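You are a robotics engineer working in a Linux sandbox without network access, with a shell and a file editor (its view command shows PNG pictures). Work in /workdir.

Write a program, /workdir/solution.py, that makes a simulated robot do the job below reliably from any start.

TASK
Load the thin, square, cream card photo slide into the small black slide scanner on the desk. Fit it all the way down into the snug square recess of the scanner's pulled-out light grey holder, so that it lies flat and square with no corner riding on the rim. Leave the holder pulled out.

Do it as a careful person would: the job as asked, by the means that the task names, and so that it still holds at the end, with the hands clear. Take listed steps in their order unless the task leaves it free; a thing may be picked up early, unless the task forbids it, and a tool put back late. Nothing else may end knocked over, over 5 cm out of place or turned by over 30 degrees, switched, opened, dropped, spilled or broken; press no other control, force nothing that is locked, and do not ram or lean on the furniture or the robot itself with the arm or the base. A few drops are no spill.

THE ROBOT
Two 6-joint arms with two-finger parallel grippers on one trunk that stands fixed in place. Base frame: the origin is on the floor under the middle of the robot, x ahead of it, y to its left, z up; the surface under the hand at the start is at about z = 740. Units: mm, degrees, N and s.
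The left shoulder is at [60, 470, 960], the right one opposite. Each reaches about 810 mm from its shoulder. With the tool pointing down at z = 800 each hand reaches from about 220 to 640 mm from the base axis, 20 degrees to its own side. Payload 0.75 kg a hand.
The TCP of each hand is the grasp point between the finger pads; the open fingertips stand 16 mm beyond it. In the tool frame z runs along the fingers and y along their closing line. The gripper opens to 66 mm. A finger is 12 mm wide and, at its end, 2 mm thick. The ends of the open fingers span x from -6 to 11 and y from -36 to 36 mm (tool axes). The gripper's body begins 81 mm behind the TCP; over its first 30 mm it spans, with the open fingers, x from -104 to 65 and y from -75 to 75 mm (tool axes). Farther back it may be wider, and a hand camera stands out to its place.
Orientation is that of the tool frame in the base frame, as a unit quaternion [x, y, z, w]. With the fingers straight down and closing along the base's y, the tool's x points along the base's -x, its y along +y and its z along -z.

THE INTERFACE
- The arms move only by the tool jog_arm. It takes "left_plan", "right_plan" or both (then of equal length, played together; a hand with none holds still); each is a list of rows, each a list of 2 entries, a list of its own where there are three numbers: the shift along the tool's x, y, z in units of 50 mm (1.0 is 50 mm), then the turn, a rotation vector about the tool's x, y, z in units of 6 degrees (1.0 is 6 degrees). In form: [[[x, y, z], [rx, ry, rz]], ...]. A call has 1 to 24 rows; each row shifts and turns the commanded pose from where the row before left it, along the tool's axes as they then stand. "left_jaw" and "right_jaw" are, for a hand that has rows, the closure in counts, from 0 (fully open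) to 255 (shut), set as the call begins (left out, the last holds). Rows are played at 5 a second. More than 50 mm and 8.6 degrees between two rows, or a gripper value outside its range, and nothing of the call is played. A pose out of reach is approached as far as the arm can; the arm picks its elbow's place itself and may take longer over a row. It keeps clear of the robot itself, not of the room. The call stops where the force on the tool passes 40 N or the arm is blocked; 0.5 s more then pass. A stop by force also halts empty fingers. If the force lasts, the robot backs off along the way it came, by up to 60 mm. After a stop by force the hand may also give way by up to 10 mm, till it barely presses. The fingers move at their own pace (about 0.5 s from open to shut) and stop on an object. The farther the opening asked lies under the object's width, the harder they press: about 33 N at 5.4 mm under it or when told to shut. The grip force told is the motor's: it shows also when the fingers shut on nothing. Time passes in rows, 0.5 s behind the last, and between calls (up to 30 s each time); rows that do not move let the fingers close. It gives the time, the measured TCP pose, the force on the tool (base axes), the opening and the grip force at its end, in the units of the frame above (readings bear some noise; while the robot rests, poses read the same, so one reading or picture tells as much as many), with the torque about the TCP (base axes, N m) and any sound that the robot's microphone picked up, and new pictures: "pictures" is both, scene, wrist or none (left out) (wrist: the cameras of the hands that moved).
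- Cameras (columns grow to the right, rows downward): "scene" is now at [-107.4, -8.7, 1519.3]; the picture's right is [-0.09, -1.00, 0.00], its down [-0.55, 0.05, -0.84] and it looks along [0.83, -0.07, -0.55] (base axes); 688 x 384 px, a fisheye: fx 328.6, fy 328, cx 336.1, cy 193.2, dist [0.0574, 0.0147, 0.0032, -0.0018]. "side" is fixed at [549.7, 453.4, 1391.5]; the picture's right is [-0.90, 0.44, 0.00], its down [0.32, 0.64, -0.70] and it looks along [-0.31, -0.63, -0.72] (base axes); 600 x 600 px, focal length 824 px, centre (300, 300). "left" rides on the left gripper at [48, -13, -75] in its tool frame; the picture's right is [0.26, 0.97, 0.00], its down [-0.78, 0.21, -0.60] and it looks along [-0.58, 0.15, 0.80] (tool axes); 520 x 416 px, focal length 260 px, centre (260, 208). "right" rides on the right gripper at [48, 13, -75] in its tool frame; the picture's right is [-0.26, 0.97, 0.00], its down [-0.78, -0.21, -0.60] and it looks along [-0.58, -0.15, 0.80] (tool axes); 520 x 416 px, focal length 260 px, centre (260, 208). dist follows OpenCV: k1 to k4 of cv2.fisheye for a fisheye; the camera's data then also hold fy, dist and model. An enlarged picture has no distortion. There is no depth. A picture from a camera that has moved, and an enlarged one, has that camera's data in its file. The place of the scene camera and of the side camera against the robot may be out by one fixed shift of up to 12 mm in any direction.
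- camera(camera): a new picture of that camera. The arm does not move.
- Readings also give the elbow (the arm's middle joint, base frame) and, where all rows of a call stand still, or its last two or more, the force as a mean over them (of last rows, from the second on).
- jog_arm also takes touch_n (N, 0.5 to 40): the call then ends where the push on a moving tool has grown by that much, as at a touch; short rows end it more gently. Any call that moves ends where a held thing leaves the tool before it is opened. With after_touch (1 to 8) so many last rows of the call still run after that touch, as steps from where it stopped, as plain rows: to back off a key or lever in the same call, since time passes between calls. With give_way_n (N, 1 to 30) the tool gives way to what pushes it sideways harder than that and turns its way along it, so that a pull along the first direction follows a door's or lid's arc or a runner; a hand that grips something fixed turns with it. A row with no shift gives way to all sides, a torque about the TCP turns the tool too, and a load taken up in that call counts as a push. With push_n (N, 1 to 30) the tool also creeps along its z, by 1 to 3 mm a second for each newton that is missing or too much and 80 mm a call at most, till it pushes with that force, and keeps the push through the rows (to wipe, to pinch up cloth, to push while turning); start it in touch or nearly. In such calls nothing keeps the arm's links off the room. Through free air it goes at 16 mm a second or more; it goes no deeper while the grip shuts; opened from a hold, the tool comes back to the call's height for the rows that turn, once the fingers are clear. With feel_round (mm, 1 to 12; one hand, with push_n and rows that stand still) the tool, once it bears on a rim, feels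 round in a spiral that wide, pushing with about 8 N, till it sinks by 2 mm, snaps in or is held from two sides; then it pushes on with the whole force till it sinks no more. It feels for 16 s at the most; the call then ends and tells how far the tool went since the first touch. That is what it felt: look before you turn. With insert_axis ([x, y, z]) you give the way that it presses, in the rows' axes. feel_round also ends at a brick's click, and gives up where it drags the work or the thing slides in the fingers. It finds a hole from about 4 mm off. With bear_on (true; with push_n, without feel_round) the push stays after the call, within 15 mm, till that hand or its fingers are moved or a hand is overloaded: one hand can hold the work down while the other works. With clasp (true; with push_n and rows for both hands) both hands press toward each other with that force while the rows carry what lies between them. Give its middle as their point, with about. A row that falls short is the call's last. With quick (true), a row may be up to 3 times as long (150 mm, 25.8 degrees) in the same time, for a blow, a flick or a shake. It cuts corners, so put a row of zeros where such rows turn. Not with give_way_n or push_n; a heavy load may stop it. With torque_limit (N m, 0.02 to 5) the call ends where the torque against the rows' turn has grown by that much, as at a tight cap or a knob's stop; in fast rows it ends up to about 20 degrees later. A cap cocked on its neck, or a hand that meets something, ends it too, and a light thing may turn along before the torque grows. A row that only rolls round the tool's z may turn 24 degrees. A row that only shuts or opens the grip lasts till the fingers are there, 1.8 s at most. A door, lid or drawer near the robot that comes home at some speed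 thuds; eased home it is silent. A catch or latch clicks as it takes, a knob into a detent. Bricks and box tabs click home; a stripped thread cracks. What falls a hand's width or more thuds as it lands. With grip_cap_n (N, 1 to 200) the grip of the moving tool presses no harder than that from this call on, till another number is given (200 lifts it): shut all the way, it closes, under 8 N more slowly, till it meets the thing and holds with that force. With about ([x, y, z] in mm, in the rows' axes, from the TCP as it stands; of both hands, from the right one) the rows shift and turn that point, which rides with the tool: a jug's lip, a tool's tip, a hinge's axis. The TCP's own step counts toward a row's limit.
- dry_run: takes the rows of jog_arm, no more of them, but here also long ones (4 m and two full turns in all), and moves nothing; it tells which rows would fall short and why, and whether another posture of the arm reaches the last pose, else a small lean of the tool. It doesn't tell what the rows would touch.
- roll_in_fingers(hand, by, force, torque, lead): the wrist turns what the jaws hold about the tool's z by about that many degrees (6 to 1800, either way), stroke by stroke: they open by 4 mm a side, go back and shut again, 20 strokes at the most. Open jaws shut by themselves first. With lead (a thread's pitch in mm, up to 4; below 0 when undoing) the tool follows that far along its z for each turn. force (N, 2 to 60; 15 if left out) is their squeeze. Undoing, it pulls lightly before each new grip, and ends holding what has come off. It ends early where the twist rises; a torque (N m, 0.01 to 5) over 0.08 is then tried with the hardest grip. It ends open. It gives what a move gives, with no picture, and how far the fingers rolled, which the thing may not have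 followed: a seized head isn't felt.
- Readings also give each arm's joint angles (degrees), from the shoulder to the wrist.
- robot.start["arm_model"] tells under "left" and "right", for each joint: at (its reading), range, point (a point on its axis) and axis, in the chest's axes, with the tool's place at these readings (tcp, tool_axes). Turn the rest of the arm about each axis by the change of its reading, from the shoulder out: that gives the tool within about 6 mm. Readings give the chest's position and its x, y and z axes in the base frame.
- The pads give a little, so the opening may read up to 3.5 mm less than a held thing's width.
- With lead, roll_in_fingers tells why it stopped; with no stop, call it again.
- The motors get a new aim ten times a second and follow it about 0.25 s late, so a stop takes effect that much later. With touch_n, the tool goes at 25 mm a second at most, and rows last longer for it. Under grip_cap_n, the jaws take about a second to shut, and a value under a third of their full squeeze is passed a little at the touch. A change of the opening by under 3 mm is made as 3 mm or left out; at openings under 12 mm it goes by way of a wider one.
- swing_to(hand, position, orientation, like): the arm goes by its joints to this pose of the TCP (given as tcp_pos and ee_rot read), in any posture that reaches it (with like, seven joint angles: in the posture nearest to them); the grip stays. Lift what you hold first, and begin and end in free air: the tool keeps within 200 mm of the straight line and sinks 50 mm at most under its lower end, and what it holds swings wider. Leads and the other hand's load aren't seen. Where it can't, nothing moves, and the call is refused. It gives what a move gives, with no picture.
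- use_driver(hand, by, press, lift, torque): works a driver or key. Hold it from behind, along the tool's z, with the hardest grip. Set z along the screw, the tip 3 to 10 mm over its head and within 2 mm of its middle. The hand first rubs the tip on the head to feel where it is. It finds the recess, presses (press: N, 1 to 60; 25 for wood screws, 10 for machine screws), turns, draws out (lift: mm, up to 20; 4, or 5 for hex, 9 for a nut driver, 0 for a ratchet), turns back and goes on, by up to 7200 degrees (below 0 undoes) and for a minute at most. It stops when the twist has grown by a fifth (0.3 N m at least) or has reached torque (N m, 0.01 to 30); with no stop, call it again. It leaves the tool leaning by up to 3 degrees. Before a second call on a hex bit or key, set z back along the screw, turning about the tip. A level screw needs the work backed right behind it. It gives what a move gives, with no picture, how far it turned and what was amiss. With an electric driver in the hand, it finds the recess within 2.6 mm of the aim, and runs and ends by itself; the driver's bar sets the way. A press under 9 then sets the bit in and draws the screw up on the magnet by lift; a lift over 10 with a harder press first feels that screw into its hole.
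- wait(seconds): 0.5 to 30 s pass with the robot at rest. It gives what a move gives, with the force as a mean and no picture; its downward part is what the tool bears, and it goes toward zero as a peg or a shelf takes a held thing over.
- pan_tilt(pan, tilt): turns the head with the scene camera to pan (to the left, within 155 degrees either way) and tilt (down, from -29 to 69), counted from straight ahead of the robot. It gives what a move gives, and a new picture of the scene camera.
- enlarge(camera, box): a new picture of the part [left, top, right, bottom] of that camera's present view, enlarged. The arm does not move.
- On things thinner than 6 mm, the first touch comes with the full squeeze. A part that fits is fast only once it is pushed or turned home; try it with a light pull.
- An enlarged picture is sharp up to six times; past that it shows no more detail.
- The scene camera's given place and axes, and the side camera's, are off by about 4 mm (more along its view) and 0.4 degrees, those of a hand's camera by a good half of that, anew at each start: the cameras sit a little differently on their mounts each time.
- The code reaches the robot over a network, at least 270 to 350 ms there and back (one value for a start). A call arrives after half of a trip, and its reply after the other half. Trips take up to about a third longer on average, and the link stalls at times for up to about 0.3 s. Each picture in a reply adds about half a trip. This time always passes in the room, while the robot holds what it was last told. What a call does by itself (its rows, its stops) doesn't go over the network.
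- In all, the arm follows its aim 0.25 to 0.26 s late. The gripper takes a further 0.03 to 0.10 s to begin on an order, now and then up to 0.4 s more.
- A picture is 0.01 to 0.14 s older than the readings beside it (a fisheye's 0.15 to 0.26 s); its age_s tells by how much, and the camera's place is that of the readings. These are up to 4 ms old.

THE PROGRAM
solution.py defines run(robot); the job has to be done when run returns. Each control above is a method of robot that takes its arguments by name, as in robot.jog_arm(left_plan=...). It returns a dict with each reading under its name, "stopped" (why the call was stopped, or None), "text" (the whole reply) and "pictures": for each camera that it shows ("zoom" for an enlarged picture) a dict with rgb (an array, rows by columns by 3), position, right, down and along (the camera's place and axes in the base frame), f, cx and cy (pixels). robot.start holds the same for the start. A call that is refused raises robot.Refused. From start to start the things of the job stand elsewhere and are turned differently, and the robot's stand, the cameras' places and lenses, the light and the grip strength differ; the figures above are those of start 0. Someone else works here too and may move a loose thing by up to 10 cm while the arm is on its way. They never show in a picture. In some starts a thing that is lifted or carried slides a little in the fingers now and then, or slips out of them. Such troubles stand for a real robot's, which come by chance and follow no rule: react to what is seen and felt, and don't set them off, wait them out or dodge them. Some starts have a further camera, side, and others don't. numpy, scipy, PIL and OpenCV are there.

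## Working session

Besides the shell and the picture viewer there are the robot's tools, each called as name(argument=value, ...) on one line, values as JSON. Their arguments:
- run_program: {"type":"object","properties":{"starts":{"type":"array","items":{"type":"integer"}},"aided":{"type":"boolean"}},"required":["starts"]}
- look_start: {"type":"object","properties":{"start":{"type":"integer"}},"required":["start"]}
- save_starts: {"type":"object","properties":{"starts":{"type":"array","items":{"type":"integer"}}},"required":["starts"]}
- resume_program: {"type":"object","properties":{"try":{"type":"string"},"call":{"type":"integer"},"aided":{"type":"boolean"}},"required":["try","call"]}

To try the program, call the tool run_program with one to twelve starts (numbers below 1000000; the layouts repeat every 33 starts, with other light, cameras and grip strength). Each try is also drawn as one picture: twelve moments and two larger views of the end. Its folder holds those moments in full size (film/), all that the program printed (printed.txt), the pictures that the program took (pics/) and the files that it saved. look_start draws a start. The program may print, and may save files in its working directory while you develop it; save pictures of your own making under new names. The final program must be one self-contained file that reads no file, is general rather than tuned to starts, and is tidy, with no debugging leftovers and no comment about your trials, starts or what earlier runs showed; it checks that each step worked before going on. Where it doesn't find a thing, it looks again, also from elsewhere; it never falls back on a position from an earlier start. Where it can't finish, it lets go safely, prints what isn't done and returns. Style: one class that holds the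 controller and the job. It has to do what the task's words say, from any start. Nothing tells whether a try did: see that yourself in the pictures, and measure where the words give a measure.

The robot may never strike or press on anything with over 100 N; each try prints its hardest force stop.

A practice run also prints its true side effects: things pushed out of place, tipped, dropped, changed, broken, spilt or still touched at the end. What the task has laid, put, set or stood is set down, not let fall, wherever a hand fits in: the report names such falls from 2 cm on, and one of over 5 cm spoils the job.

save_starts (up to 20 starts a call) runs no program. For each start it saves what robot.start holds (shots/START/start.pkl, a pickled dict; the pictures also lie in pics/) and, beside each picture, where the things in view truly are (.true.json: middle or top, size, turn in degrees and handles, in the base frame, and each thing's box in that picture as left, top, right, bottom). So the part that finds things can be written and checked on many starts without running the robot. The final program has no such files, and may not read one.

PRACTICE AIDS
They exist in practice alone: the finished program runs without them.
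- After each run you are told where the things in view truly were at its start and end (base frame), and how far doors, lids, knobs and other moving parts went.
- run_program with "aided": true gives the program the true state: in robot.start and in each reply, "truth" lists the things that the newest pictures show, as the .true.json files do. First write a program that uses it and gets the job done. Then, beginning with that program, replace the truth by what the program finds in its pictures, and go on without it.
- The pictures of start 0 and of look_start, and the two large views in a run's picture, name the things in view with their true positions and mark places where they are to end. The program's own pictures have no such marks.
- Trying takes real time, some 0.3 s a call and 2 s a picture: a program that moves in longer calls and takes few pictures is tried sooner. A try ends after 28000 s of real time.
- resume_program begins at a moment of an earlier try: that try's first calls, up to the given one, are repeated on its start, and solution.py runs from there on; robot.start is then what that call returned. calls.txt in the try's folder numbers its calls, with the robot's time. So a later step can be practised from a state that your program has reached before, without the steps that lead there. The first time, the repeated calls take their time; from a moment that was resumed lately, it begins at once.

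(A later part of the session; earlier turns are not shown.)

```bash
cd /workdir && ls && wc -l core.py dev.py && sed -n 1,330p core.py
```

```text
an1.py
an2.py
an3.py
an_dry.py
an_id.py
an_id2.py
build.sh
core.py
dev.py
exp.py
exp_dry.py
exp_id.py
fitfinger.py
fitshape.py
kin.py
mont.py
pics
rect.py
runs
shots
showlog.py
solution.py
start0
t_kin.py
t_spot.py
tab.py
tr.sh
vis.py
  985 core.py
   64 dev.py
 1049 total
"""Loads the photo slide into the recess of the slide scanner's pulled-out holder.

A pose is the vector (x, y, z, yaw, pitch, roll) in mm and degrees.  A hand's pose is that of the
middle between its fingertips; with all angles zero the fingers point down and close along y.
"""
from types import SimpleNamespace

import cv2
import numpy as np
from scipy.ndimage import gaussian_filter1d, map_coordinates
from scipy.spatial.transform import Rotation

HANDS = ("left", "right")
JOINTS = [0, 1, 3, 4, 5, 6]               # the six of the seven readings that move
DOWN = np.diag([-1.0, 1.0, -1.0])         # tool axes of a hand that points down
TIP = np.array([3.7, 0.0, 16.0])          # middle of the fingertips in the tool frame
OPEN = 66.0
# Degrees by which a joint's command has to lead, against friction and sag, to turn it down (row 0) or up (row 1).
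LEAD = np.array([[-0.11, -0.25, -0.68, -0.2, -0.26, -0.18], [0.11, 0.45, 0.09, 0.05, 0.1, 0.2]])
SHOULDER_LEAD = np.array([4.72e-3, 1.46e-3])    # what each mm of reach takes off the shoulder's lead
PLATE_FRONT, PLATE_TOP = 184.0, 830.0     # the plate that bears the arms, with a margin
BULGES = np.array([[x, side * y, z] for side in (-1, 1) for x, y, z in (   # the hand's corners that meet it first
    (-44, 28, 84), (-44, 28, 104), (-15, 71, 90), (-15, 71, 116), (15, 71, 90), (70, 50, 100), (70, 50, 130))])
DESK_Z = 740.0
TRAVEL_Z = DESK_Z + 160.0                 # fingertips this high pass over the scanner
SLIDE_HALF, SLIDE_THICK = 25.0, 2.8
DRAG_OPENING = 36.0                       # puts the fingertips on the mount, either side of the film
SQUEEZE = 14.0                            # N, light enough for the slide's card mount
LEANS = (10, 2, 18, -6, 26, -14, 34, -22)       # degrees by which the fingers may point forward, the best first
GREY, WARM = 0, 1                         # channels in which edges are sought: brightness, red less blue

# The holder's frame has its origin in the middle of the tray and x towards the scanner.
TRAY_HEIGHT = 23.0                        # of that origin above the desk
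RECESS = np.array([32.0, 29.0])           # half sizes
FLOOR_Z, RIM_Z, TAB_Z = 0.4, 4.5, 7.1
SCANNER_BOX = ((40, -55, -23), (150, 55, 92))
HOLDER_BOXES = (((-38, -36, -5), (38, 36, RIM_Z)), ((-74, -21, -4), (-36, 21, TAB_Z)))


class SlideLoader:
    """The arm controller, the vision and the job."""

    def __init__(self, robot):
        self.robot = robot
        self.now = robot.start
        self.arms = {hand: self.make_arm(hand) for hand in HANDS}
        self.holder_parts = [self.rounded_box(-38.1, 38.1, 36.0, -3.9, 3.9, 11.0, 2.5),
                             self.rounded_box(-73.3, -36.4, 20.7, -3.0, 7.1, 3.9, 3.8)]
        self.slide = SimpleNamespace(name="slide", outline=self.slide_outline, height=SLIDE_THICK,
                                     box=(-25, 25, 25), turns=(0, 90, 180, 270), reversed_edge=0.5)
        self.holder = SimpleNamespace(name="holder", outline=self.holder_outline, height=TRAY_HEIGHT,
                                      box=(-74, 38, 36), turns=(0,), reversed_edge=0.0)
        self.loader = None                 # the hand that reaches the holder
        self.lean = None                   # by how much its fingers have to point forward there
        self.holder_pose = None
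        self.holder_skew = None
        self.holder_in_doubt = True
        self.clutter = np.zeros((0, 2))    # places on the desk that are not bare
        self.hint = None                   # where the slide was last known to be
        self.start_views = [self.make_view(picture, name if name in HANDS else None)
                            for name, picture in robot.start["pictures"].items()]

    # ------------------------------------------------------------------ geometry

    @staticmethod
    def turn(axis_angle):
        return cv2.Rodrigues(np.asarray(axis_angle, float))[0]

    @staticmethod
    def rotvec(matrix):
        return Rotation.from_matrix(matrix).as_rotvec()

    @staticmethod
    def axes(pose):
        return Rotation.from_euler("ZYX", pose[3:], degrees=True).as_matrix()

    @staticmethod
    def as_pose(position, axes):
        return np.r_[position, Rotation.from_matrix(axes).as_euler("ZYX", degrees=True)]

    @staticmethod
    def wrap(angle, period=360.0):
        return (angle + period / 2) % period - period / 2

    def place(self, pose, points):
        """Points given in the frame of a pose, in the base frame."""
        return np.asarray(points, float) @ self.axes(pose).T + pose[:3]

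    def compose(self, pose, local):
        return self.as_pose(self.place(pose, local[:3]), self.axes(pose) @ self.axes(local))

    def relative(self, pose, other):
        axes = self.axes(pose)
        return self.as_pose((other[:3] - pose[:3]) @ axes, axes.T @ self.axes(other))

    @staticmethod
    def rounded_box(x0, x1, half_y, z0, z1, corner, edge):
        """Surface points of a box with rounded corners and edges."""
        around, up = np.meshgrid(np.radians(np.linspace(0, 90, 6)), np.radians(np.linspace(-90, 90, 10)))
        radius = corner - edge + edge * np.cos(up)
        z = np.where(up > 0, z1 - edge, z0 + edge) + edge * np.sin(up)
        quarters = [np.stack([x + sx * radius * np.cos(around), sy * (half_y - corner + radius * np.sin(around)), z], -1)
                    for x, sx in ((x0 + corner, -1), (x1 - corner, 1)) for sy in (-1, 1)]
        return np.reshape(quarters, (-1, 3))

    # ------------------------------------------------------------------ kinematics

    def make_arm(self, hand):
        start = self.robot.start
        model = start["arm_model"][hand]
        chest_axes, chest = np.array(start["chest axes"]).T, np.array(start["chest position"])
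        axis = np.array(model["axis"])[JOINTS] @ chest_axes.T
        tcp, tool = self.read_tool(hand)
        picture = start["pictures"].get(hand) or self.robot.camera(camera=hand)["pictures"][hand]
        return SimpleNamespace(
            zero=np.array(model["at"])[JOINTS], limits=np.array(model["range"])[JOINTS],
            point=np.array(model["point"])[JOINTS] @ chest_axes.T + chest,
            axis=axis / np.linalg.norm(axis, axis=1)[:, None],
            tcp=chest_axes @ model["tcp"] + chest,
            tool=Rotation.from_matrix(chest_axes @ np.array(model["tool_axes"]).T).as_matrix(),
            command=(tcp, tool), calibrated=False, parked=False,
            held=None,                     # the slide's pose in the hand's frame while it is held
            skew=np.eye(3),                # turns the tool's axes as read into the true ones
            told_mount=(picture["position"] - tcp) @ tool, mount=(picture["position"] - tcp) @ tool,
            mount_axes=tool.T @ self.picture_axes(picture),
            size=picture["rgb"].shape[1::-1], lens=(picture["f"], picture["cx"], picture["cy"]))

    def forward(self, hand, angles):
        """TCP, tool axes and Jacobian at these joint angles."""
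        arm = self.arms[hand]
        axes, shift, joint_axes, joint_points = np.eye(3), np.zeros(3), [], []
        for axis, point, angle in zip(arm.axis, arm.point, np.radians(angles - arm.zero)):
            joint_axes.append(axes @ axis)
            joint_points.append(axes @ point + shift)
            step = self.turn(axis * angle)
            shift, axes = shift + axes @ (point - step @ point), axes @ step
        tcp = axes @ arm.tcp + shift
        jacobian = np.vstack([np.cross(joint_axes, tcp - np.array(joint_points)).T, np.transpose(joint_axes)])
        return tcp, axes @ arm.tool, jacobian

    def inverse(self, hand, tcp, tool, seed):
        """Joint angles near the seed for this TCP and these tool axes, or None."""
        angles = np.array(seed, float)
        for _ in range(40):
            at, axes, jacobian = self.forward(hand, angles)
            step = np.degrees(np.linalg.lstsq(jacobian, np.r_[tcp - at, self.rotvec(tool @ axes.T)], rcond=None)[0])
            size = np.abs(step).max()
            angles += step * min(1.0, 15.0 / (size + 1e-9))
            if size < 1e-3:
                return angles
        return None

    def read_tool(self, hand):
        return np.array(self.now[hand + "_tcp_pos"]), Rotation.from_quat(self.now[hand + "_ee_rot"]).as_matrix()

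    def read_joints(self, hand):
        told = np.array(self.now[hand + "_joint angles"])[JOINTS]
        fine = self.inverse(hand, *self.read_tool(hand), told)
        return told if fine is None else fine

    def hand_pose(self, hand, tool=None):
        tcp, axes = tool or self.read_tool(hand)
        axes = self.arms[hand].skew @ axes
        return self.as_pose(tcp + axes @ TIP, axes @ DOWN)

    def tool_for(self, hand, pose):
        """The TCP and tool axes that are read when the hand has this pose."""
        axes = self.axes(pose) @ DOWN
        return pose[:3] - axes @ TIP, self.arms[hand].skew.T @ axes

    def joints_for(self, hand, pose, seed=None, least_elbow=22.0):
        """Joint angles for a hand pose, or None where it is out of reach."""
        arm = self.arms[hand]
        tcp, tool = self.tool_for(hand, pose)
        if seed is None:
            out = tcp - arm.point[0]
            heading = np.degrees(np.arctan2(out[1], out[0]))
            seed = [heading * arm.axis[0][2], 25.0, 85.0, 0.0, 70.0, self.wrap(heading - pose[3]) * arm.axis[0][2]]
        angles = self.inverse(hand, tcp, tool, seed)
        if angles is None or angles[2] < least_elbow:
            return None
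        return angles if np.all((angles > arm.limits[:, 0] + 4) & (angles < arm.limits[:, 1] - 2)) else None

    # ------------------------------------------------------------------ motion

    def swing(self, hand, pose):
        """A move through free air that also makes the commanded pose known."""
        tcp, tool = self.tool_for(hand, pose)
        self.now = self.robot.swing_to(hand=hand, position=tcp.tolist(),
                                       orientation=Rotation.from_matrix(tool).as_quat().tolist())
        self.arms[hand].command, self.arms[hand].parked = (tcp, tool), False

    def play(self, hand, targets, rest=2, **options):
        """Sends commanded tool poses as rows, followed by some rows of rest."""
        arm = self.arms[hand]
        rows, arm.parked = [], False
        for tcp, tool in targets:
            parts = int(max(np.linalg.norm(tcp - arm.command[0]) / 48,
                            np.degrees(np.linalg.norm(self.rotvec(arm.command[1].T @ tool))) / 8.3)) + 1
            for left in range(parts, 0, -1):
                at, axes = arm.command
                shift, twist = (tcp - at) @ axes / left, self.rotvec(axes.T @ tool) / left
                rows.append([(shift / 50).tolist(), (np.degrees(twist) / 6).tolist()])
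                arm.command = (at + axes @ shift, axes @ self.turn(twist))
        rows += [[[0, 0, 0], [0, 0, 0]]] * rest
        for first in range(0, len(rows), 24):
            self.now = self.robot.jog_arm(**{hand + "_plan": rows[first:first + 24]}, **options)
            if self.now["stopped"]:
                arm.command = self.read_tool(hand)
                raise RuntimeError(f"the {hand} hand was stopped: {self.now['stopped']}")

    def leads(self, hand, angles):
        leads = LEAD.copy()
        leads[:, 1] -= SHOULDER_LEAD * abs(self.forward(hand, angles)[2][2, 1])
        return leads

    def move(self, hand, *poses, pace=25.0, leeway=12.0):
        """Moves along straight lines at a pace in mm a row, leading each joint by its friction and sag."""
        at, angles = self.hand_pose(hand), self.read_joints(hand)
        lead = self.inverse(hand, *self.arms[hand].command, angles) - angles
        targets = []
        for pose in poses:
            change = np.r_[pose[:3] - at[:3], self.wrap(pose[3:] - at[3:])]
            steps = int(max(np.linalg.norm(change[:3]) / pace, np.abs(change[3:]).max() / min(6.0, pace / 3))) + 1
            for share in np.arange(1, steps + 1) / steps:
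                ahead = self.joints_for(hand, at + share * change, angles, least_elbow=14.0)
                if ahead is None:
                    raise RuntimeError(f"the {hand} hand cannot reach {np.round(pose)}")
                down, up = self.leads(hand, ahead)
                lead, angles = np.select([ahead < angles - 0.01, ahead > angles + 0.01], [down, up], lead), ahead
                targets.append(self.forward(hand, angles + lead)[:2])
            at = pose
        self.play(hand, targets)
        if np.linalg.norm(self.hand_pose(hand)[:3] - at[:3]) > leeway:
            raise RuntimeError(f"the {hand} hand did not get to {np.round(at)}")

    def touch_down(self, hand, pose, doubt):
        """Lowers the hand until the soft arm stays behind on what it should meet at a pose, within a doubt (mm)."""
        aim = pose - [0, 0, 4.0, 0, 0, 0]
        self.move(hand, aim, pace=4.0, leeway=doubt + 10.0)
        while self.hand_pose(hand)[2] - aim[2] < 3.0:
            aim[2] -= 3.0
            if aim[2] < pose[2] - doubt - 4.0:
                raise RuntimeError(f"the {hand} hand met nothing where it should have")
            tcp, tool = self.arms[hand].command
            self.play(hand, [(tcp - [0, 0, 3.0], tool)])

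    def set_jaw(self, hand, opening, rest=5):
        """Works the jaws, with the arm told to stay where it is so that it does not bear on anything."""
        angles = self.read_joints(hand)
        here = self.forward(hand, angles + self.leads(hand, angles).mean(axis=0))[:2]
        closure = int(np.clip(round(255 * (1 - opening / OPEN)), 0, 255))
        self.play(hand, [here], rest=rest, grip_cap_n=SQUEEZE, **{hand + "_jaw": closure})

    def grips_slide(self, hand):
        return abs(self.now[hand + "_grip_width"] - 2 * SLIDE_HALF) < 2.5 and self.now[hand + "_gripper_force"] > 1.5

    def rise(self, hand):
        """Takes the hand straight up to where it can pass over the scanner."""
        tcp, tool = self.read_tool(hand)
        arm = self.arms[hand]
        if tcp[2] < TRAVEL_Z - 20:
            start, axes = arm.command
            lift = np.array([0, 0, TRAVEL_Z + 25 - tcp[2]])
            inward = (arm.point[0] - tcp) * [0.04, 0.04, 0]
            self.play(hand, [(start + share * lift + share ** 3 * inward, axes) for share in np.linspace(0.1, 1, 10)])

    def travel(self, hand, pose):
        """Takes an empty hand over everything on the desk to a high pose, with the other hand out of the way."""
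        self.park(HANDS[1 - HANDS.index(hand)])
        self.rise(hand)
        self.swing(hand, pose)

    def park(self, hand):
        arm = self.arms[hand]
        if not arm.parked:
            self.rise(hand)
            self.swing(hand, np.array([340.0, 0.8 * arm.point[0][1], 990.0, 0, 0, 0]))
            arm.parked = True

    # ------------------------------------------------------------------ pictures

    @staticmethod
    def picture_axes(picture):
        return Rotation.from_matrix(np.transpose([picture["right"], picture["down"], picture["along"]])).as_matrix()

    def make_view(self, picture, hand=None):
        """A picture with its camera; a hand's camera is placed by what is known of that hand's errors."""
        view = SimpleNamespace(rgb=picture["rgb"], position=np.array(picture["position"], float),
                               axes=self.picture_axes(picture), dist=picture.get("dist"), hand=hand,
                               focal=np.array([picture["f"], picture.get("fy", picture["f"])]),
                               centre=np.array([picture["cx"], picture["cy"]]) - 0.5)
        colour = view.rgb.astype(np.float32)
        view.channels = (cv2.GaussianBlur(colour.mean(axis=2), (0, 0), 0.7),
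                         cv2.GaussianBlur(colour[..., 0] - colour[..., 2], (0, 0), 1.0))
        view.hidden = np.zeros(colour.shape[:2], np.uint8)
        if hand:
            arm = self.arms[hand]
            tool = view.axes @ arm.mount_axes.T
            view.tool = (view.position - tool @ arm.told_mount, tool)
            view.pose = self.hand_pose(hand, view.tool)
            view.position, view.axes = view.tool[0] + arm.skew @ tool @ arm.mount, arm.skew @ view.axes
            view.opening = self.now[hand + "_grip_width"]
            for side in (-1, 1):
                self.hide(view, self.place(view.pose, self.finger_corners(side, view.opening, 60.0, 1.5)))
        return view

    def hide(self, view, points):
        hull = cv2.convexHull(np.round(self.project(view, points)).astype(np.int32))
        cv2.fillConvexPoly(view.hidden, hull, 1)

    @staticmethod
    def project(view, points):
        local = (np.asarray(points, float) - view.position) @ view.axes
        flat = local[..., :2] / np.maximum(local[..., 2:], 1.0)
        if view.dist is not None:
            radius = np.linalg.norm(flat, axis=-1, keepdims=True) + 1e-9
            angle = np.arctan(radius)
            flat = flat / radius * angle * np.polyval([*view.dist[::-1], 1.0], angle ** 2)
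        return flat * view.focal + view.centre

    def wide_view(self, hand):
        return self.make_view(self.robot.camera(camera=hand)["pictures"][hand], hand)

    def close_up(self, hand, points):
        """An enlarged view of the part of the hand camera's picture that shows these points."""
        arm = self.arms[hand]
        tcp, tool = self.read_tool(hand)
        tool = arm.skew @ tool
        camera = SimpleNamespace(position=tcp + tool @ arm.mount, axes=tool @ arm.mount_axes, dist=None,
```

```bash
cd /workdir && sed -n 330,700p core.py
```

```text
        camera = SimpleNamespace(position=tcp + tool @ arm.mount, axes=tool @ arm.mount_axes, dist=None,
                                 focal=arm.lens[0], centre=np.array(arm.lens[1:]))
        pixels, size = self.project(camera, points), np.array(arm.size)
        low, high = np.clip(pixels.min(axis=0), 0, size), np.clip(pixels.max(axis=0), 0, size)
        span = size * np.clip(((high - low) / size).max(), 0.25, 1.0)
        corner = np.clip((low + high - span) / 2, 0, size - span)
        box = [int(v) for v in np.r_[corner, corner + span]]
        return self.make_view(self.robot.enlarge(camera=hand, box=box)["pictures"]["zoom"], hand)

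    # ------------------------------------------------------------------ outlines
    # An outline gives points in the frame of a thing, the normals in the picture that lead from them
    # to the brighter (or warmer) side, the channel of each and its weight in a fit.

    @staticmethod
    def finger_corners(side, opening, length, margin=0.0):
        """Corners of the wedge of one finger in the hand's frame."""
        return np.array([[x * (4.65 + margin + 0.21 * up), side * (opening / 2 + out), up - margin]
                         for up in (0.0, length) for x in (-1, 1) for out in (-margin, 2.7 + margin + 0.41 * up)])

    def lines_outline(self, view, pose, lines):
        """The outline made of straight lines: (start, end, way to the bright side, points, channel, weight)."""
        parts = []
        for start, end, bright, count, channel, weight in lines:
            first, last, aside = self.project(view, self.place(pose, [start, end, np.add(start, bright)]))
            normal = np.array([last[1] - first[1], first[0] - last[0]]) / (np.linalg.norm(last - first) + 1e-9)
            parts.append((np.linspace(start, end, count), np.tile(normal * np.sign(normal @ (aside - first)), (count, 1)),
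                          np.full(count, channel), np.full(count, weight)))
        return [np.concatenate(column) for column in zip(*parts)]

    def fingers_outline(self, view, pose):
        lines = []
        for side in (-1, 1):
            corners = self.finger_corners(side, view.opening, 20.0)
            for a, b, bright in ((1, 5, (-1, side, -1)), (0, 2, (0, 0, -1)), (2, 6, (1, -side, 0))):
                inset = 0.12 * (corners[b] - corners[a])
                lines.append((corners[a] + inset, corners[b] - inset, bright, 14, GREY, 1.0))
        return self.lines_outline(view, pose, lines)

    def slide_outline(self, view, pose):
        """The mount's edges and those of the blue part of its picture, about the middle of the upper face."""
        camera = (view.position - pose[:3]) @ self.axes(pose)
        lines = [((-15, -11.25, 0), (15, -11.25, 0), (0, -1, 0), 18, WARM, 1.0),
                 ((-15, -0.7, 0), (3, -0.7, 0), (0, -1, 0), 10, WARM, 0.3),
                 ((-16.9, -10, 0), (-16.9, 4.5, 0), (-1, 0, 0), 12, WARM, 1.0),
                 ((16.9, -10, 0), (16.9, 4.5, 0), (1, 0, 0), 12, WARM, 1.0)]
        for out in np.array([[1.0, 0, 0], [0, 1.0, 0], [-1.0, 0, 0], [0, -1.0, 0]]):
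            # Where a side face shows, either of its two edges may be the stronger one.
            side_shows = camera @ out > SLIDE_HALF + 0.1 * camera[2]
            middle = out * SLIDE_HALF - [0, 0, SLIDE_THICK / 2 if side_shows else 0.4]
            along = 22.5 * np.cross([0, 0, 1.0], out)
            lines.append((middle - along, middle + along, -out, 24, GREY, 0.15 if side_shows else 1.0))
        return self.lines_outline(view, pose, lines)

    def holder_outline(self, view, pose):
        """The silhouette of the tray and its tab."""
        hulls = []
        for part in self.holder_parts:
            pixels = self.project(view, self.place(pose, part)).astype(np.float32)
            order = cv2.convexHull(pixels, returnPoints=False)[:, 0]
            order = np.r_[order, order[0]]
            hulls.append((part[order], pixels[order]))
        points, normals = [], []
        for (corners, pixels), (_, other) in zip(hulls, hulls[::-1]):
            length = np.r_[0, np.cumsum(np.linalg.norm(np.diff(corners[:, :2], axis=0), axis=1) + 1e-6)]
            gap = 0.02 * np.ptp(other, axis=0).max()
            for along in np.arange(0, length[-1], 1.8):
                i = np.searchsorted(length, along, "right") - 1
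                share = (along - length[i]) / (length[i + 1] - length[i])
                step = pixels[i + 1] - pixels[i]
                if cv2.pointPolygonTest(other, (pixels[i] + share * step).tolist(), True) < -gap:
                    points.append(corners[i] + share * (corners[i + 1] - corners[i]))
                    normals.append(np.array([-step[1], step[0]]) / (np.linalg.norm(step) + 1e-9))
        return np.reshape(points, (-1, 3)), np.reshape(normals, (-1, 2)), np.full(len(points), GREY), np.ones(len(points))

    # ------------------------------------------------------------------ measuring

    @staticmethod
    def visible(view, pixels):
        height, width = view.hidden.shape
        column, row = np.round(pixels[..., 0]).astype(int), np.round(pixels[..., 1]).astype(int)
        inside = (column >= 2) & (column < width - 2) & (row >= 2) & (row < height - 2)
        return inside & (view.hidden[np.clip(row, 0, height - 1), np.clip(column, 0, width - 1)] == 0)

    @staticmethod
    def sample(image, pixels):
        return map_coordinates(image, [pixels[..., 1], pixels[..., 0]], order=1, mode="nearest")

    def fit(self, view, outline, guess, spread, reaches=(3.5, 2.0, 1.2, 0.9), reversed_edge=0.0):
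        """Fits an outline to the edges of a view, looking for them within ever smaller reaches (mm).

        The pose is held near the guess by the spread of each of its parts.  The result tells which share
        of the outline is in sight and, in all and for each channel, which share of that lies on an edge.
        """
        pose, spread = np.array(guess, float), np.asarray(spread, float)
        scale = view.focal[0] / max((pose[:3] - view.position) @ view.axes[:, 2], 30.0)
        noise = max(0.2 * scale, 0.4)
        for reach in reaches:
            points, normals, channels, weights = outline(view, pose)
            width = max(reach * scale, 2.0)
            offsets = np.linspace(-width, width, int(8 * width) + 1)
            across = self.project(view, self.place(pose, points))[:, None] + offsets[:, None] * normals[:, None]
            seen = self.visible(view, across[:, [0, len(offsets) // 2, -1]]).all(axis=1)
            if seen.sum() < 15:
                return SimpleNamespace(pose=pose, seen=0.0, support=0.0, by_channel=(0.0, 0.0))
            points, normals, channels, weights, across = (a[seen] for a in (points, normals, channels, weights, across))
            along = 1.5 * normals[:, None, ::-1] * [1, -1]
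            profile = np.choose(channels[:, None], [np.mean([self.sample(image, across + k * along) for k in (-1, 0, 1)], 0)
                                                    for image in view.channels])
            rise = 4 * gaussian_filter1d(profile, 3.0, axis=1, order=1, mode="nearest")
            rise = np.maximum(rise, -reversed_edge * (channels[:, None] == GREY) * rise)
            best = (rise * np.exp(-0.5 * (offsets / width) ** 2)).argmax(axis=1)
            rows = np.arange(len(best))
            edges, trust = across[rows, best], np.clip((rise[rows, best] - 1.0) / 2.0, 0.0, 1.0)

            def misses(at):
                return np.sum((self.project(view, self.place(at, points)) - edges) * normals, axis=1)

            slopes = np.transpose([(misses(pose + 0.01 * e) - misses(pose)) / 0.01 for e in np.eye(6)])
            for cutoff in np.geomspace(max(width / 2, noise), max(width / 5, noise), 5):
                miss, cutoffs = misses(pose), cutoff / np.sqrt(weights)
                weight = trust / (1 + (miss / cutoffs) ** 2) ** 2 / (3 * cutoffs) ** 2
                pose -= np.linalg.solve(slopes.T * weight @ slopes + np.diag(spread ** -2.0),
                                        slopes.T * weight @ miss + (pose - guess) / spread ** 2)
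        good = (np.abs(misses(pose)) < 2 * noise / np.sqrt(weights)) & (trust > 0.4)
        return SimpleNamespace(pose=pose, seen=seen.mean(), support=good.mean(), edges=edges, good=good,
                               by_channel=[good[channels == c].sum() / max(np.sum(channels == c), 1) for c in (GREY, WARM)])

    def from_above(self, view, image, z, middle, half, cell):
        """An image of a view redrawn on a level plane, and where that plane is in sight."""
        steps = np.arange(-half, half + 1) * cell
        x, y = np.meshgrid(middle[0] + steps, middle[1] + steps)
        pixels = self.project(view, np.stack([x, y, np.full_like(x, z)], -1)).astype(np.float32)
        scale = view.focal[0] / np.linalg.norm(np.r_[middle[:2], z] - view.position)
        smooth = cv2.GaussianBlur(image, (0, 0), max(0.4 * cell * scale, 0.3))
        flat = cv2.remap(smooth, pixels[..., 0], pixels[..., 1], cv2.INTER_LINEAR, borderMode=cv2.BORDER_REPLICATE)
        return flat, cv2.erode(self.visible(view, pixels).astype(np.uint8), np.ones((3, 3))) > 0

    def match(self, view, thing, middle, radius, yaws, cell, count=1):
        """Scores and flat poses, within a radius of a point, at which an outline best lies on a view's edges."""
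        inner, half = int(radius / cell), int((radius + 85) / cell)
        slopes = []
        for image, faint in zip(view.channels, (2.0, 1.0)):
            flat, seen = self.from_above(view, image, middle[2], middle, half, cell)
            slope = np.stack(np.gradient(cv2.GaussianBlur(flat, (0, 0), 1.0))[::-1], -1)
            slopes.append(slope * (seen / (np.linalg.norm(slope, axis=-1) + faint))[..., None])
        agreement = {}
        for sector in range(24):
            way = np.array([np.cos(sector * np.pi / 12), np.sin(sector * np.pi / 12)], np.float32)
            for channel, slope in enumerate(slopes):
                lead = slope @ way
                agreement[channel, sector] = np.maximum(lead, -0.5 * thing.reversed_edge * lead) if channel == GREY else lead
        above = SimpleNamespace(position=np.array([0, 0, 2000.0]), axes=DOWN @ np.diag([-1.0, -1, 1]), dist=None,
                                focal=2000.0, centre=np.zeros(2))
        points, normals, channels, _ = (a[::2] for a in thing.outline(above, np.zeros(6)))
        bearings = np.degrees(np.arctan2(-normals[:, 1], normals[:, 0]))
        scores = []
        for yaw in yaws:
            corners = np.round(points @ self.turn([0, 0, np.radians(yaw)]).T / cell).astype(int) + half - inner
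            sectors = np.round((bearings + yaw) / 15).astype(int) % 24
            scores.append(sum(agreement[channel, sector][row:row + 2 * inner + 1, column:column + 2 * inner + 1]
                              for (column, row, _), channel, sector in zip(corners, channels, sectors)))
        best_yaw, score = np.argmax(scores, axis=0), np.max(scores, axis=0) / len(points)
        found = []
        for _ in range(count):
            row, column = np.unravel_index(score.argmax(), score.shape)
            spot = middle[:2] + (np.array([column, row]) - inner) * cell
            found.append((score[row, column], np.r_[spot, middle[2], self.wrap(yaws[best_yaw[row, column]]), 0, 0]))
            cv2.circle(score, (int(column), int(row)), int(min(25, radius / 3) / cell), -1.0, -1)
        return found

    def spot(self, view, thing, middle, radius):
        """Places where a thing may be in a wide view, however it is turned, each with a score."""
        found = []
        for score, guess in self.match(view, thing, np.r_[middle[:2], DESK_Z + thing.height], radius,
                                       np.arange(0, 360, 6), 3.0, count=3):
            if score > 0.35:
                result = self.fit(view, thing.outline, guess, [15, 15, 15, 8, 3, 3], (6.0, 4.0, 2.5, 1.5))
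                if result.seen > 0.45 and result.support > 0.6:
                    found.append((score * result.support, result.pose))
        return sorted(found, key=lambda entry: -entry[0])

    def locate(self, view, thing, guess, slack, tilt, least_seen=0.4):
        """The fit of a thing that is expected within a slack (mm) and a tilt (degrees) of a guess, or None."""
        yaws = np.add.outer(thing.turns, guess[3] + np.arange(-15, 16, 3)).ravel()
        spread = [10, 10, min(slack, 15), 10, tilt, tilt]
        results = []
        for _, start in self.match(view, thing, guess[:3], slack, yaws, 1.5, count=2) + [(0, guess)]:
            result = self.fit(view, thing.outline, start, spread, reversed_edge=thing.reversed_edge)
            if result.support < 0.85:
                again = self.fit(view, thing.outline, start, spread, (8.0, 5.0, 3.5, 2.0, 1.2, 0.9), thing.reversed_edge)
                result = max(result, again, key=lambda r: r.support * r.seen)
            if result.seen > least_seen and result.support > 0.6:
                results.append(result)
                if result.support > 0.85:
                    break
        return max(results, key=lambda r: r.support, default=None)

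    def footprint(self, thing, pose, margin):
        x0, x1, half_y = thing.box
        return self.place(pose, [[x, y, 0] for x in (x0 - margin, x1 + margin) for y in (-half_y - margin, half_y + margin)])

    def level(self, view, pose):
        """Corrects the hand's skew by a thing that is known to lie level, and gives that thing's true pose."""
        fix = self.turn(np.cross(self.axes(pose)[:, 2], [0, 0, 1.0]))
        self.arms[view.hand].skew = fix @ self.arms[view.hand].skew
        wrist = view.tool[0]
        view.position, view.axes = wrist + fix @ (view.position - wrist), fix @ view.axes
        view.pose = self.hand_pose(view.hand, view.tool)
        return self.as_pose(wrist + fix @ (pose[:3] - wrist), fix @ self.axes(pose)) * [1, 1, 1, 1, 0, 0]

    def measure(self, hand, thing, guess, slack, tilt):
        """The pose of a thing that lies level, from an enlarged view, or None."""
        view = self.close_up(hand, self.footprint(thing, guess, slack))
        result = self.locate(view, thing, guess, slack, tilt)
        return None if result is None else self.level(view, result.pose)

    def calibrate(self, hand):
        """Finds where the hand's camera sits against the open fingertips, unless that is known."""
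        arm = self.arms[hand]
        if arm.calibrated or self.now[hand + "_grip_width"] < OPEN - 2:
            return
        view = self.close_up(hand, self.place(self.hand_pose(hand), [[x, y, 0] for x in (-16, 16) for y in (-48, 48)]))
        view.hidden[:] = 0
        points, normals, _, _ = self.fingers_outline(view, view.pose)
        shifts = np.mgrid[-7.5:7.6:0.75, -7.5:7.6:0.75, -7.5:7.6:1.5].reshape(3, -1).T
        pixels = self.project(view, self.place(view.pose, points) + shifts[:, None])
        image, step = np.log(view.channels[GREY] + 10), 0.008 * view.focal[0] * normals
        contrast = np.minimum(self.sample(image, pixels + step) - self.sample(image, pixels - step), 0.4)
        guess = view.pose + np.r_[shifts[contrast.mean(axis=1).argmax()], 0, 0, 0]
        result = self.fit(view, self.fingers_outline, guess, [3, 3, 3, 1e-3, 1e-3, 1e-3], (1.5, 1.0, 0.7))
        if result.support > 0.75:
            arm.mount = arm.mount - (result.pose - view.pose)[:3] @ self.axes(view.pose) @ DOWN
            arm.calibrated = True

    def note_clutter(self, view, slide):
        """Notes where, around the slide, a view shows something more colourful than the bare desk."""
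        half, cell = 70, 5.0
        flat, seen = self.from_above(view, view.rgb.astype(np.float32), DESK_Z + 7, slide, half, cell)
        tint = flat / (flat.sum(axis=2, keepdims=True) + 60)
        tint -= tint.mean(axis=2, keepdims=True)
        rows, columns = np.nonzero(seen & (np.linalg.norm(tint - np.median(tint[seen], axis=0), axis=2) > 0.15))
        places = slide[:2] + (np.stack([columns, rows], 1) - half) * cell
        self.clutter = places[np.linalg.norm(places - slide[:2], axis=1) > 32]

    # ------------------------------------------------------------------ planning

    def above(self, thing, lean, back=0.0, lift=0.0, turn=0.0, short=0.0):
        """The hand's pose over a thing: short of it, lifted, turned, leaning and drawn back along the fingers."""
        pose = self.compose(thing, np.array([-short, 0, lift, turn, -lean, 0]))
        return self.compose(pose, np.array([0, 0, back, 0, 0, 0]))

    def meets_plate(self, hand, pose):
        tcp, tool = self.tool_for(hand, pose)
        x, _, z = np.vstack([self.place(pose, BULGES), tcp + (BULGES @ DOWN + TIP) @ tool.T]).T
        return np.min(x + 2.5 * np.maximum(z - PLATE_TOP, 0)) < PLATE_FRONT

    def reach(self, hand, *poses):
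        """How far the elbow stays bent at the worst of these poses; 0 if one is out of reach."""
        angles = [None if self.meets_plate(hand, pose) else self.joints_for(hand, pose) for pose in poses]
        return min(0.0 if a is None or abs(a[5]) > 160 else a[2] for a in angles)

    def hand_points(self, opening):
        """Points on the parts of the hand that could meet something, in the hand's frame."""
        fingers = [np.linspace(*self.finger_corners(side, opening, 80.0).reshape(2, 4, 3), 17).reshape(-1, 3)
                   for side in (-1, 1)]
        plates = [np.mgrid[x0:x1:10j, -half:half:12j, z:z:1j].reshape(3, -1).T
                  for x0, x1, half, z in ((-30, 35, 75, 92), (30, 108, 35, 97), (-62, -30, 28, 78))]
        return np.vstack(fingers + plates)

    def clearance(self, points, holder, boxes=(SCANNER_BOX, *HOLDER_BOXES)):
        """The least distance of these points from the scanner and its holder."""
        local = (points - holder[:3]) @ self.axes(holder)
        return min(np.linalg.norm(local - np.clip(local, *box), axis=-1).min() for box in boxes)

    def clutter_distance(self, points):
        if not len(self.clutter):
            return np.inf
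        return np.linalg.norm(self.clutter[:, None] - np.atleast_2d(points)[:, :2], axis=-1).min()

    def plan_grasp(self, hand, slide, holder, leans, least_elbow, opening=OPEN):
        """The best turn and lean with which this hand gets its fingertips to the slide, or None."""
        body, options = self.hand_points(opening), []
        tips = body[body[:, 2] < 16]
        boxes = [SCANNER_BOX] if slide[2] > DESK_Z + TRAY_HEIGHT else [SCANNER_BOX, *HOLDER_BOXES]
        for turn in self.slide.turns:
            yaw = abs(self.wrap(slide[3] + turn))
            for lean in leans if yaw < 140 else ():
                poses = [self.above(slide, lean, back, -SLIDE_THICK, turn) for back in (0, 10, 20, 35, 50, 75, 100)]
                room = min(min(self.clearance(self.place(pose, body), holder, boxes) for pose in poses),
                           self.clutter_distance(self.place(poses[0], tips)))
                elbow = self.reach(hand, poses[0], poses[2], poses[-1]) if room > 5 else 0
                if elbow > least_elbow:
                    cramped = not self.reach(hand, poses[0] - [8, 0, 0, 0, 0, 0])
                    cost = yaw / 45 + abs(lean - leans[0]) / 8 + max(0, 55 - elbow) / 6 + max(0, 22 - room) / 3
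                    options.append((cost + 2 * cramped, turn, lean))
        return min(options)[1:] if options else None

    def plan_loading(self, hand, holder, least_elbow):
        """The least lean with which this hand reaches into the recess, or None."""
        for lean in range(12, 37, 3):
            if self.reach(hand, self.above(holder, lean), self.above(holder, lean, lift=20)) > least_elbow:
                return lean
        return None

    def plan_staging(self, hand, slide, holder, lean):
        """A bare spot between the slide and the holder where this hand can lay it for the loading hand."""
        yaw = np.clip(holder[3], -15, 15)
        spots = [np.array([x, y, DESK_Z + SLIDE_THICK, yaw, 0, 0]) for x in range(240, 521, 15) for y in range(-300, 301, 15)]
        spots.sort(key=lambda spot: np.linalg.norm((spot - slide)[:2]) + 1.2 * np.linalg.norm((spot - holder)[:2]))
        body = self.hand_points(OPEN)
        for spot in spots:
            lay, take = (self.above(spot, angle, lift=-SLIDE_THICK) for angle in (lean, self.lean))
            if (self.relative(holder, spot)[0] < -50 and self.clutter_distance(spot) > 75
                    and min(self.clearance(self.place(pose, body), holder) for pose in (lay, take)) > 35
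                    and self.reach(self.loader, take, take - [25, 0, 0, 0, 0, 0]) > 56
                    and self.reach(hand, lay, lay - [10, 0, 0, 0, 0, 0]) > 46):
                return spot
        raise RuntimeError("there is no spot that both hands reach")

    def vantage(self, hand, place, yaw=None):
        """A high pose from which this hand's camera looks at a place, or None."""
        out = place[:2] - self.arms[hand].point[0][:2]
        heading = np.degrees(np.arctan2(out[1], out[0]))
        for angle in ([] if yaw is None else [yaw]) + [heading / 2, heading]:
            for lean in (8, 16, 24, 32):
                pose = self.above(np.r_[place[:2], DESK_Z, angle, 0, 0], lean, (TRAVEL_Z - DESK_Z) / np.cos(np.radians(lean)))
                if self.reach(hand, pose) > 36:
                    return pose
        return None

    # ------------------------------------------------------------------ searching

    def survey(self, with_start):
        """Yields ever more views of the desk: those of the start, of the head, and of the hands from many places."""
        if with_start:
            yield self.start_views
        for hand in HANDS:
            self.park(hand)
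        self.now = self.robot.pan_tilt(pan=0, tilt=52)
        scene = self.make_view(self.now["pictures"]["scene"])
        views = [scene]
        for y in (-170, 230):
            corners = self.project(scene, [[x, y + side, DESK_Z] for x in (180, 700) for side in (-260, 260)])
            box = np.clip([corners.min(axis=0), corners.max(axis=0)], 0, scene.hidden.shape[::-1])
            views.append(self.make_view(self.robot.enlarge(camera="scene", box=box.astype(int).ravel().tolist())["pictures"]["zoom"]))
        yield views
        for x in (240.0, 400.0):
            for hand, ys in (("right", (-20, -180, -340)), ("left", (120, 280, 440))):
                for y in ys:
                    pose = np.array([x, y, 940.0, 0, 0, 0])
                    if self.reach(hand, pose) > 25:
                        self.travel(hand, pose)
                        yield [self.wide_view(hand)]

    def candidates(self, thing, with_start):
        """Yields places where a thing seems to be, the likeliest of each round of views first."""
        for views in self.survey(with_start):
            found = [entry for view in views for entry in self.spot(view, thing, np.array([420.0, 50.0]), 500)]
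            tried = []
            for _, pose in sorted(found, key=lambda entry: -entry[0]):
                if len(tried) < 3 and all(np.linalg.norm((pose - other)[:2]) > 70 for other in tried):
                    tried.append(pose)
                    yield pose

    def find_holder(self):
        """Finds the holder, chooses the hand that is to load it and measures it with that hand."""
        for guess in self.candidates(self.holder, with_start=self.holder_pose is None):
            guess = guess * [1, 1, 0, 1, 0, 0] + [0, 0, DESK_Z + TRAY_HEIGHT, 0, 0, 0]
            plans = [(self.plan_loading(hand, guess, 30), np.linalg.norm(guess[:3] - self.arms[hand].point[0]), hand)
                     for hand in HANDS]
            plans = sorted(plan for plan in plans if plan[0] is not None)
```

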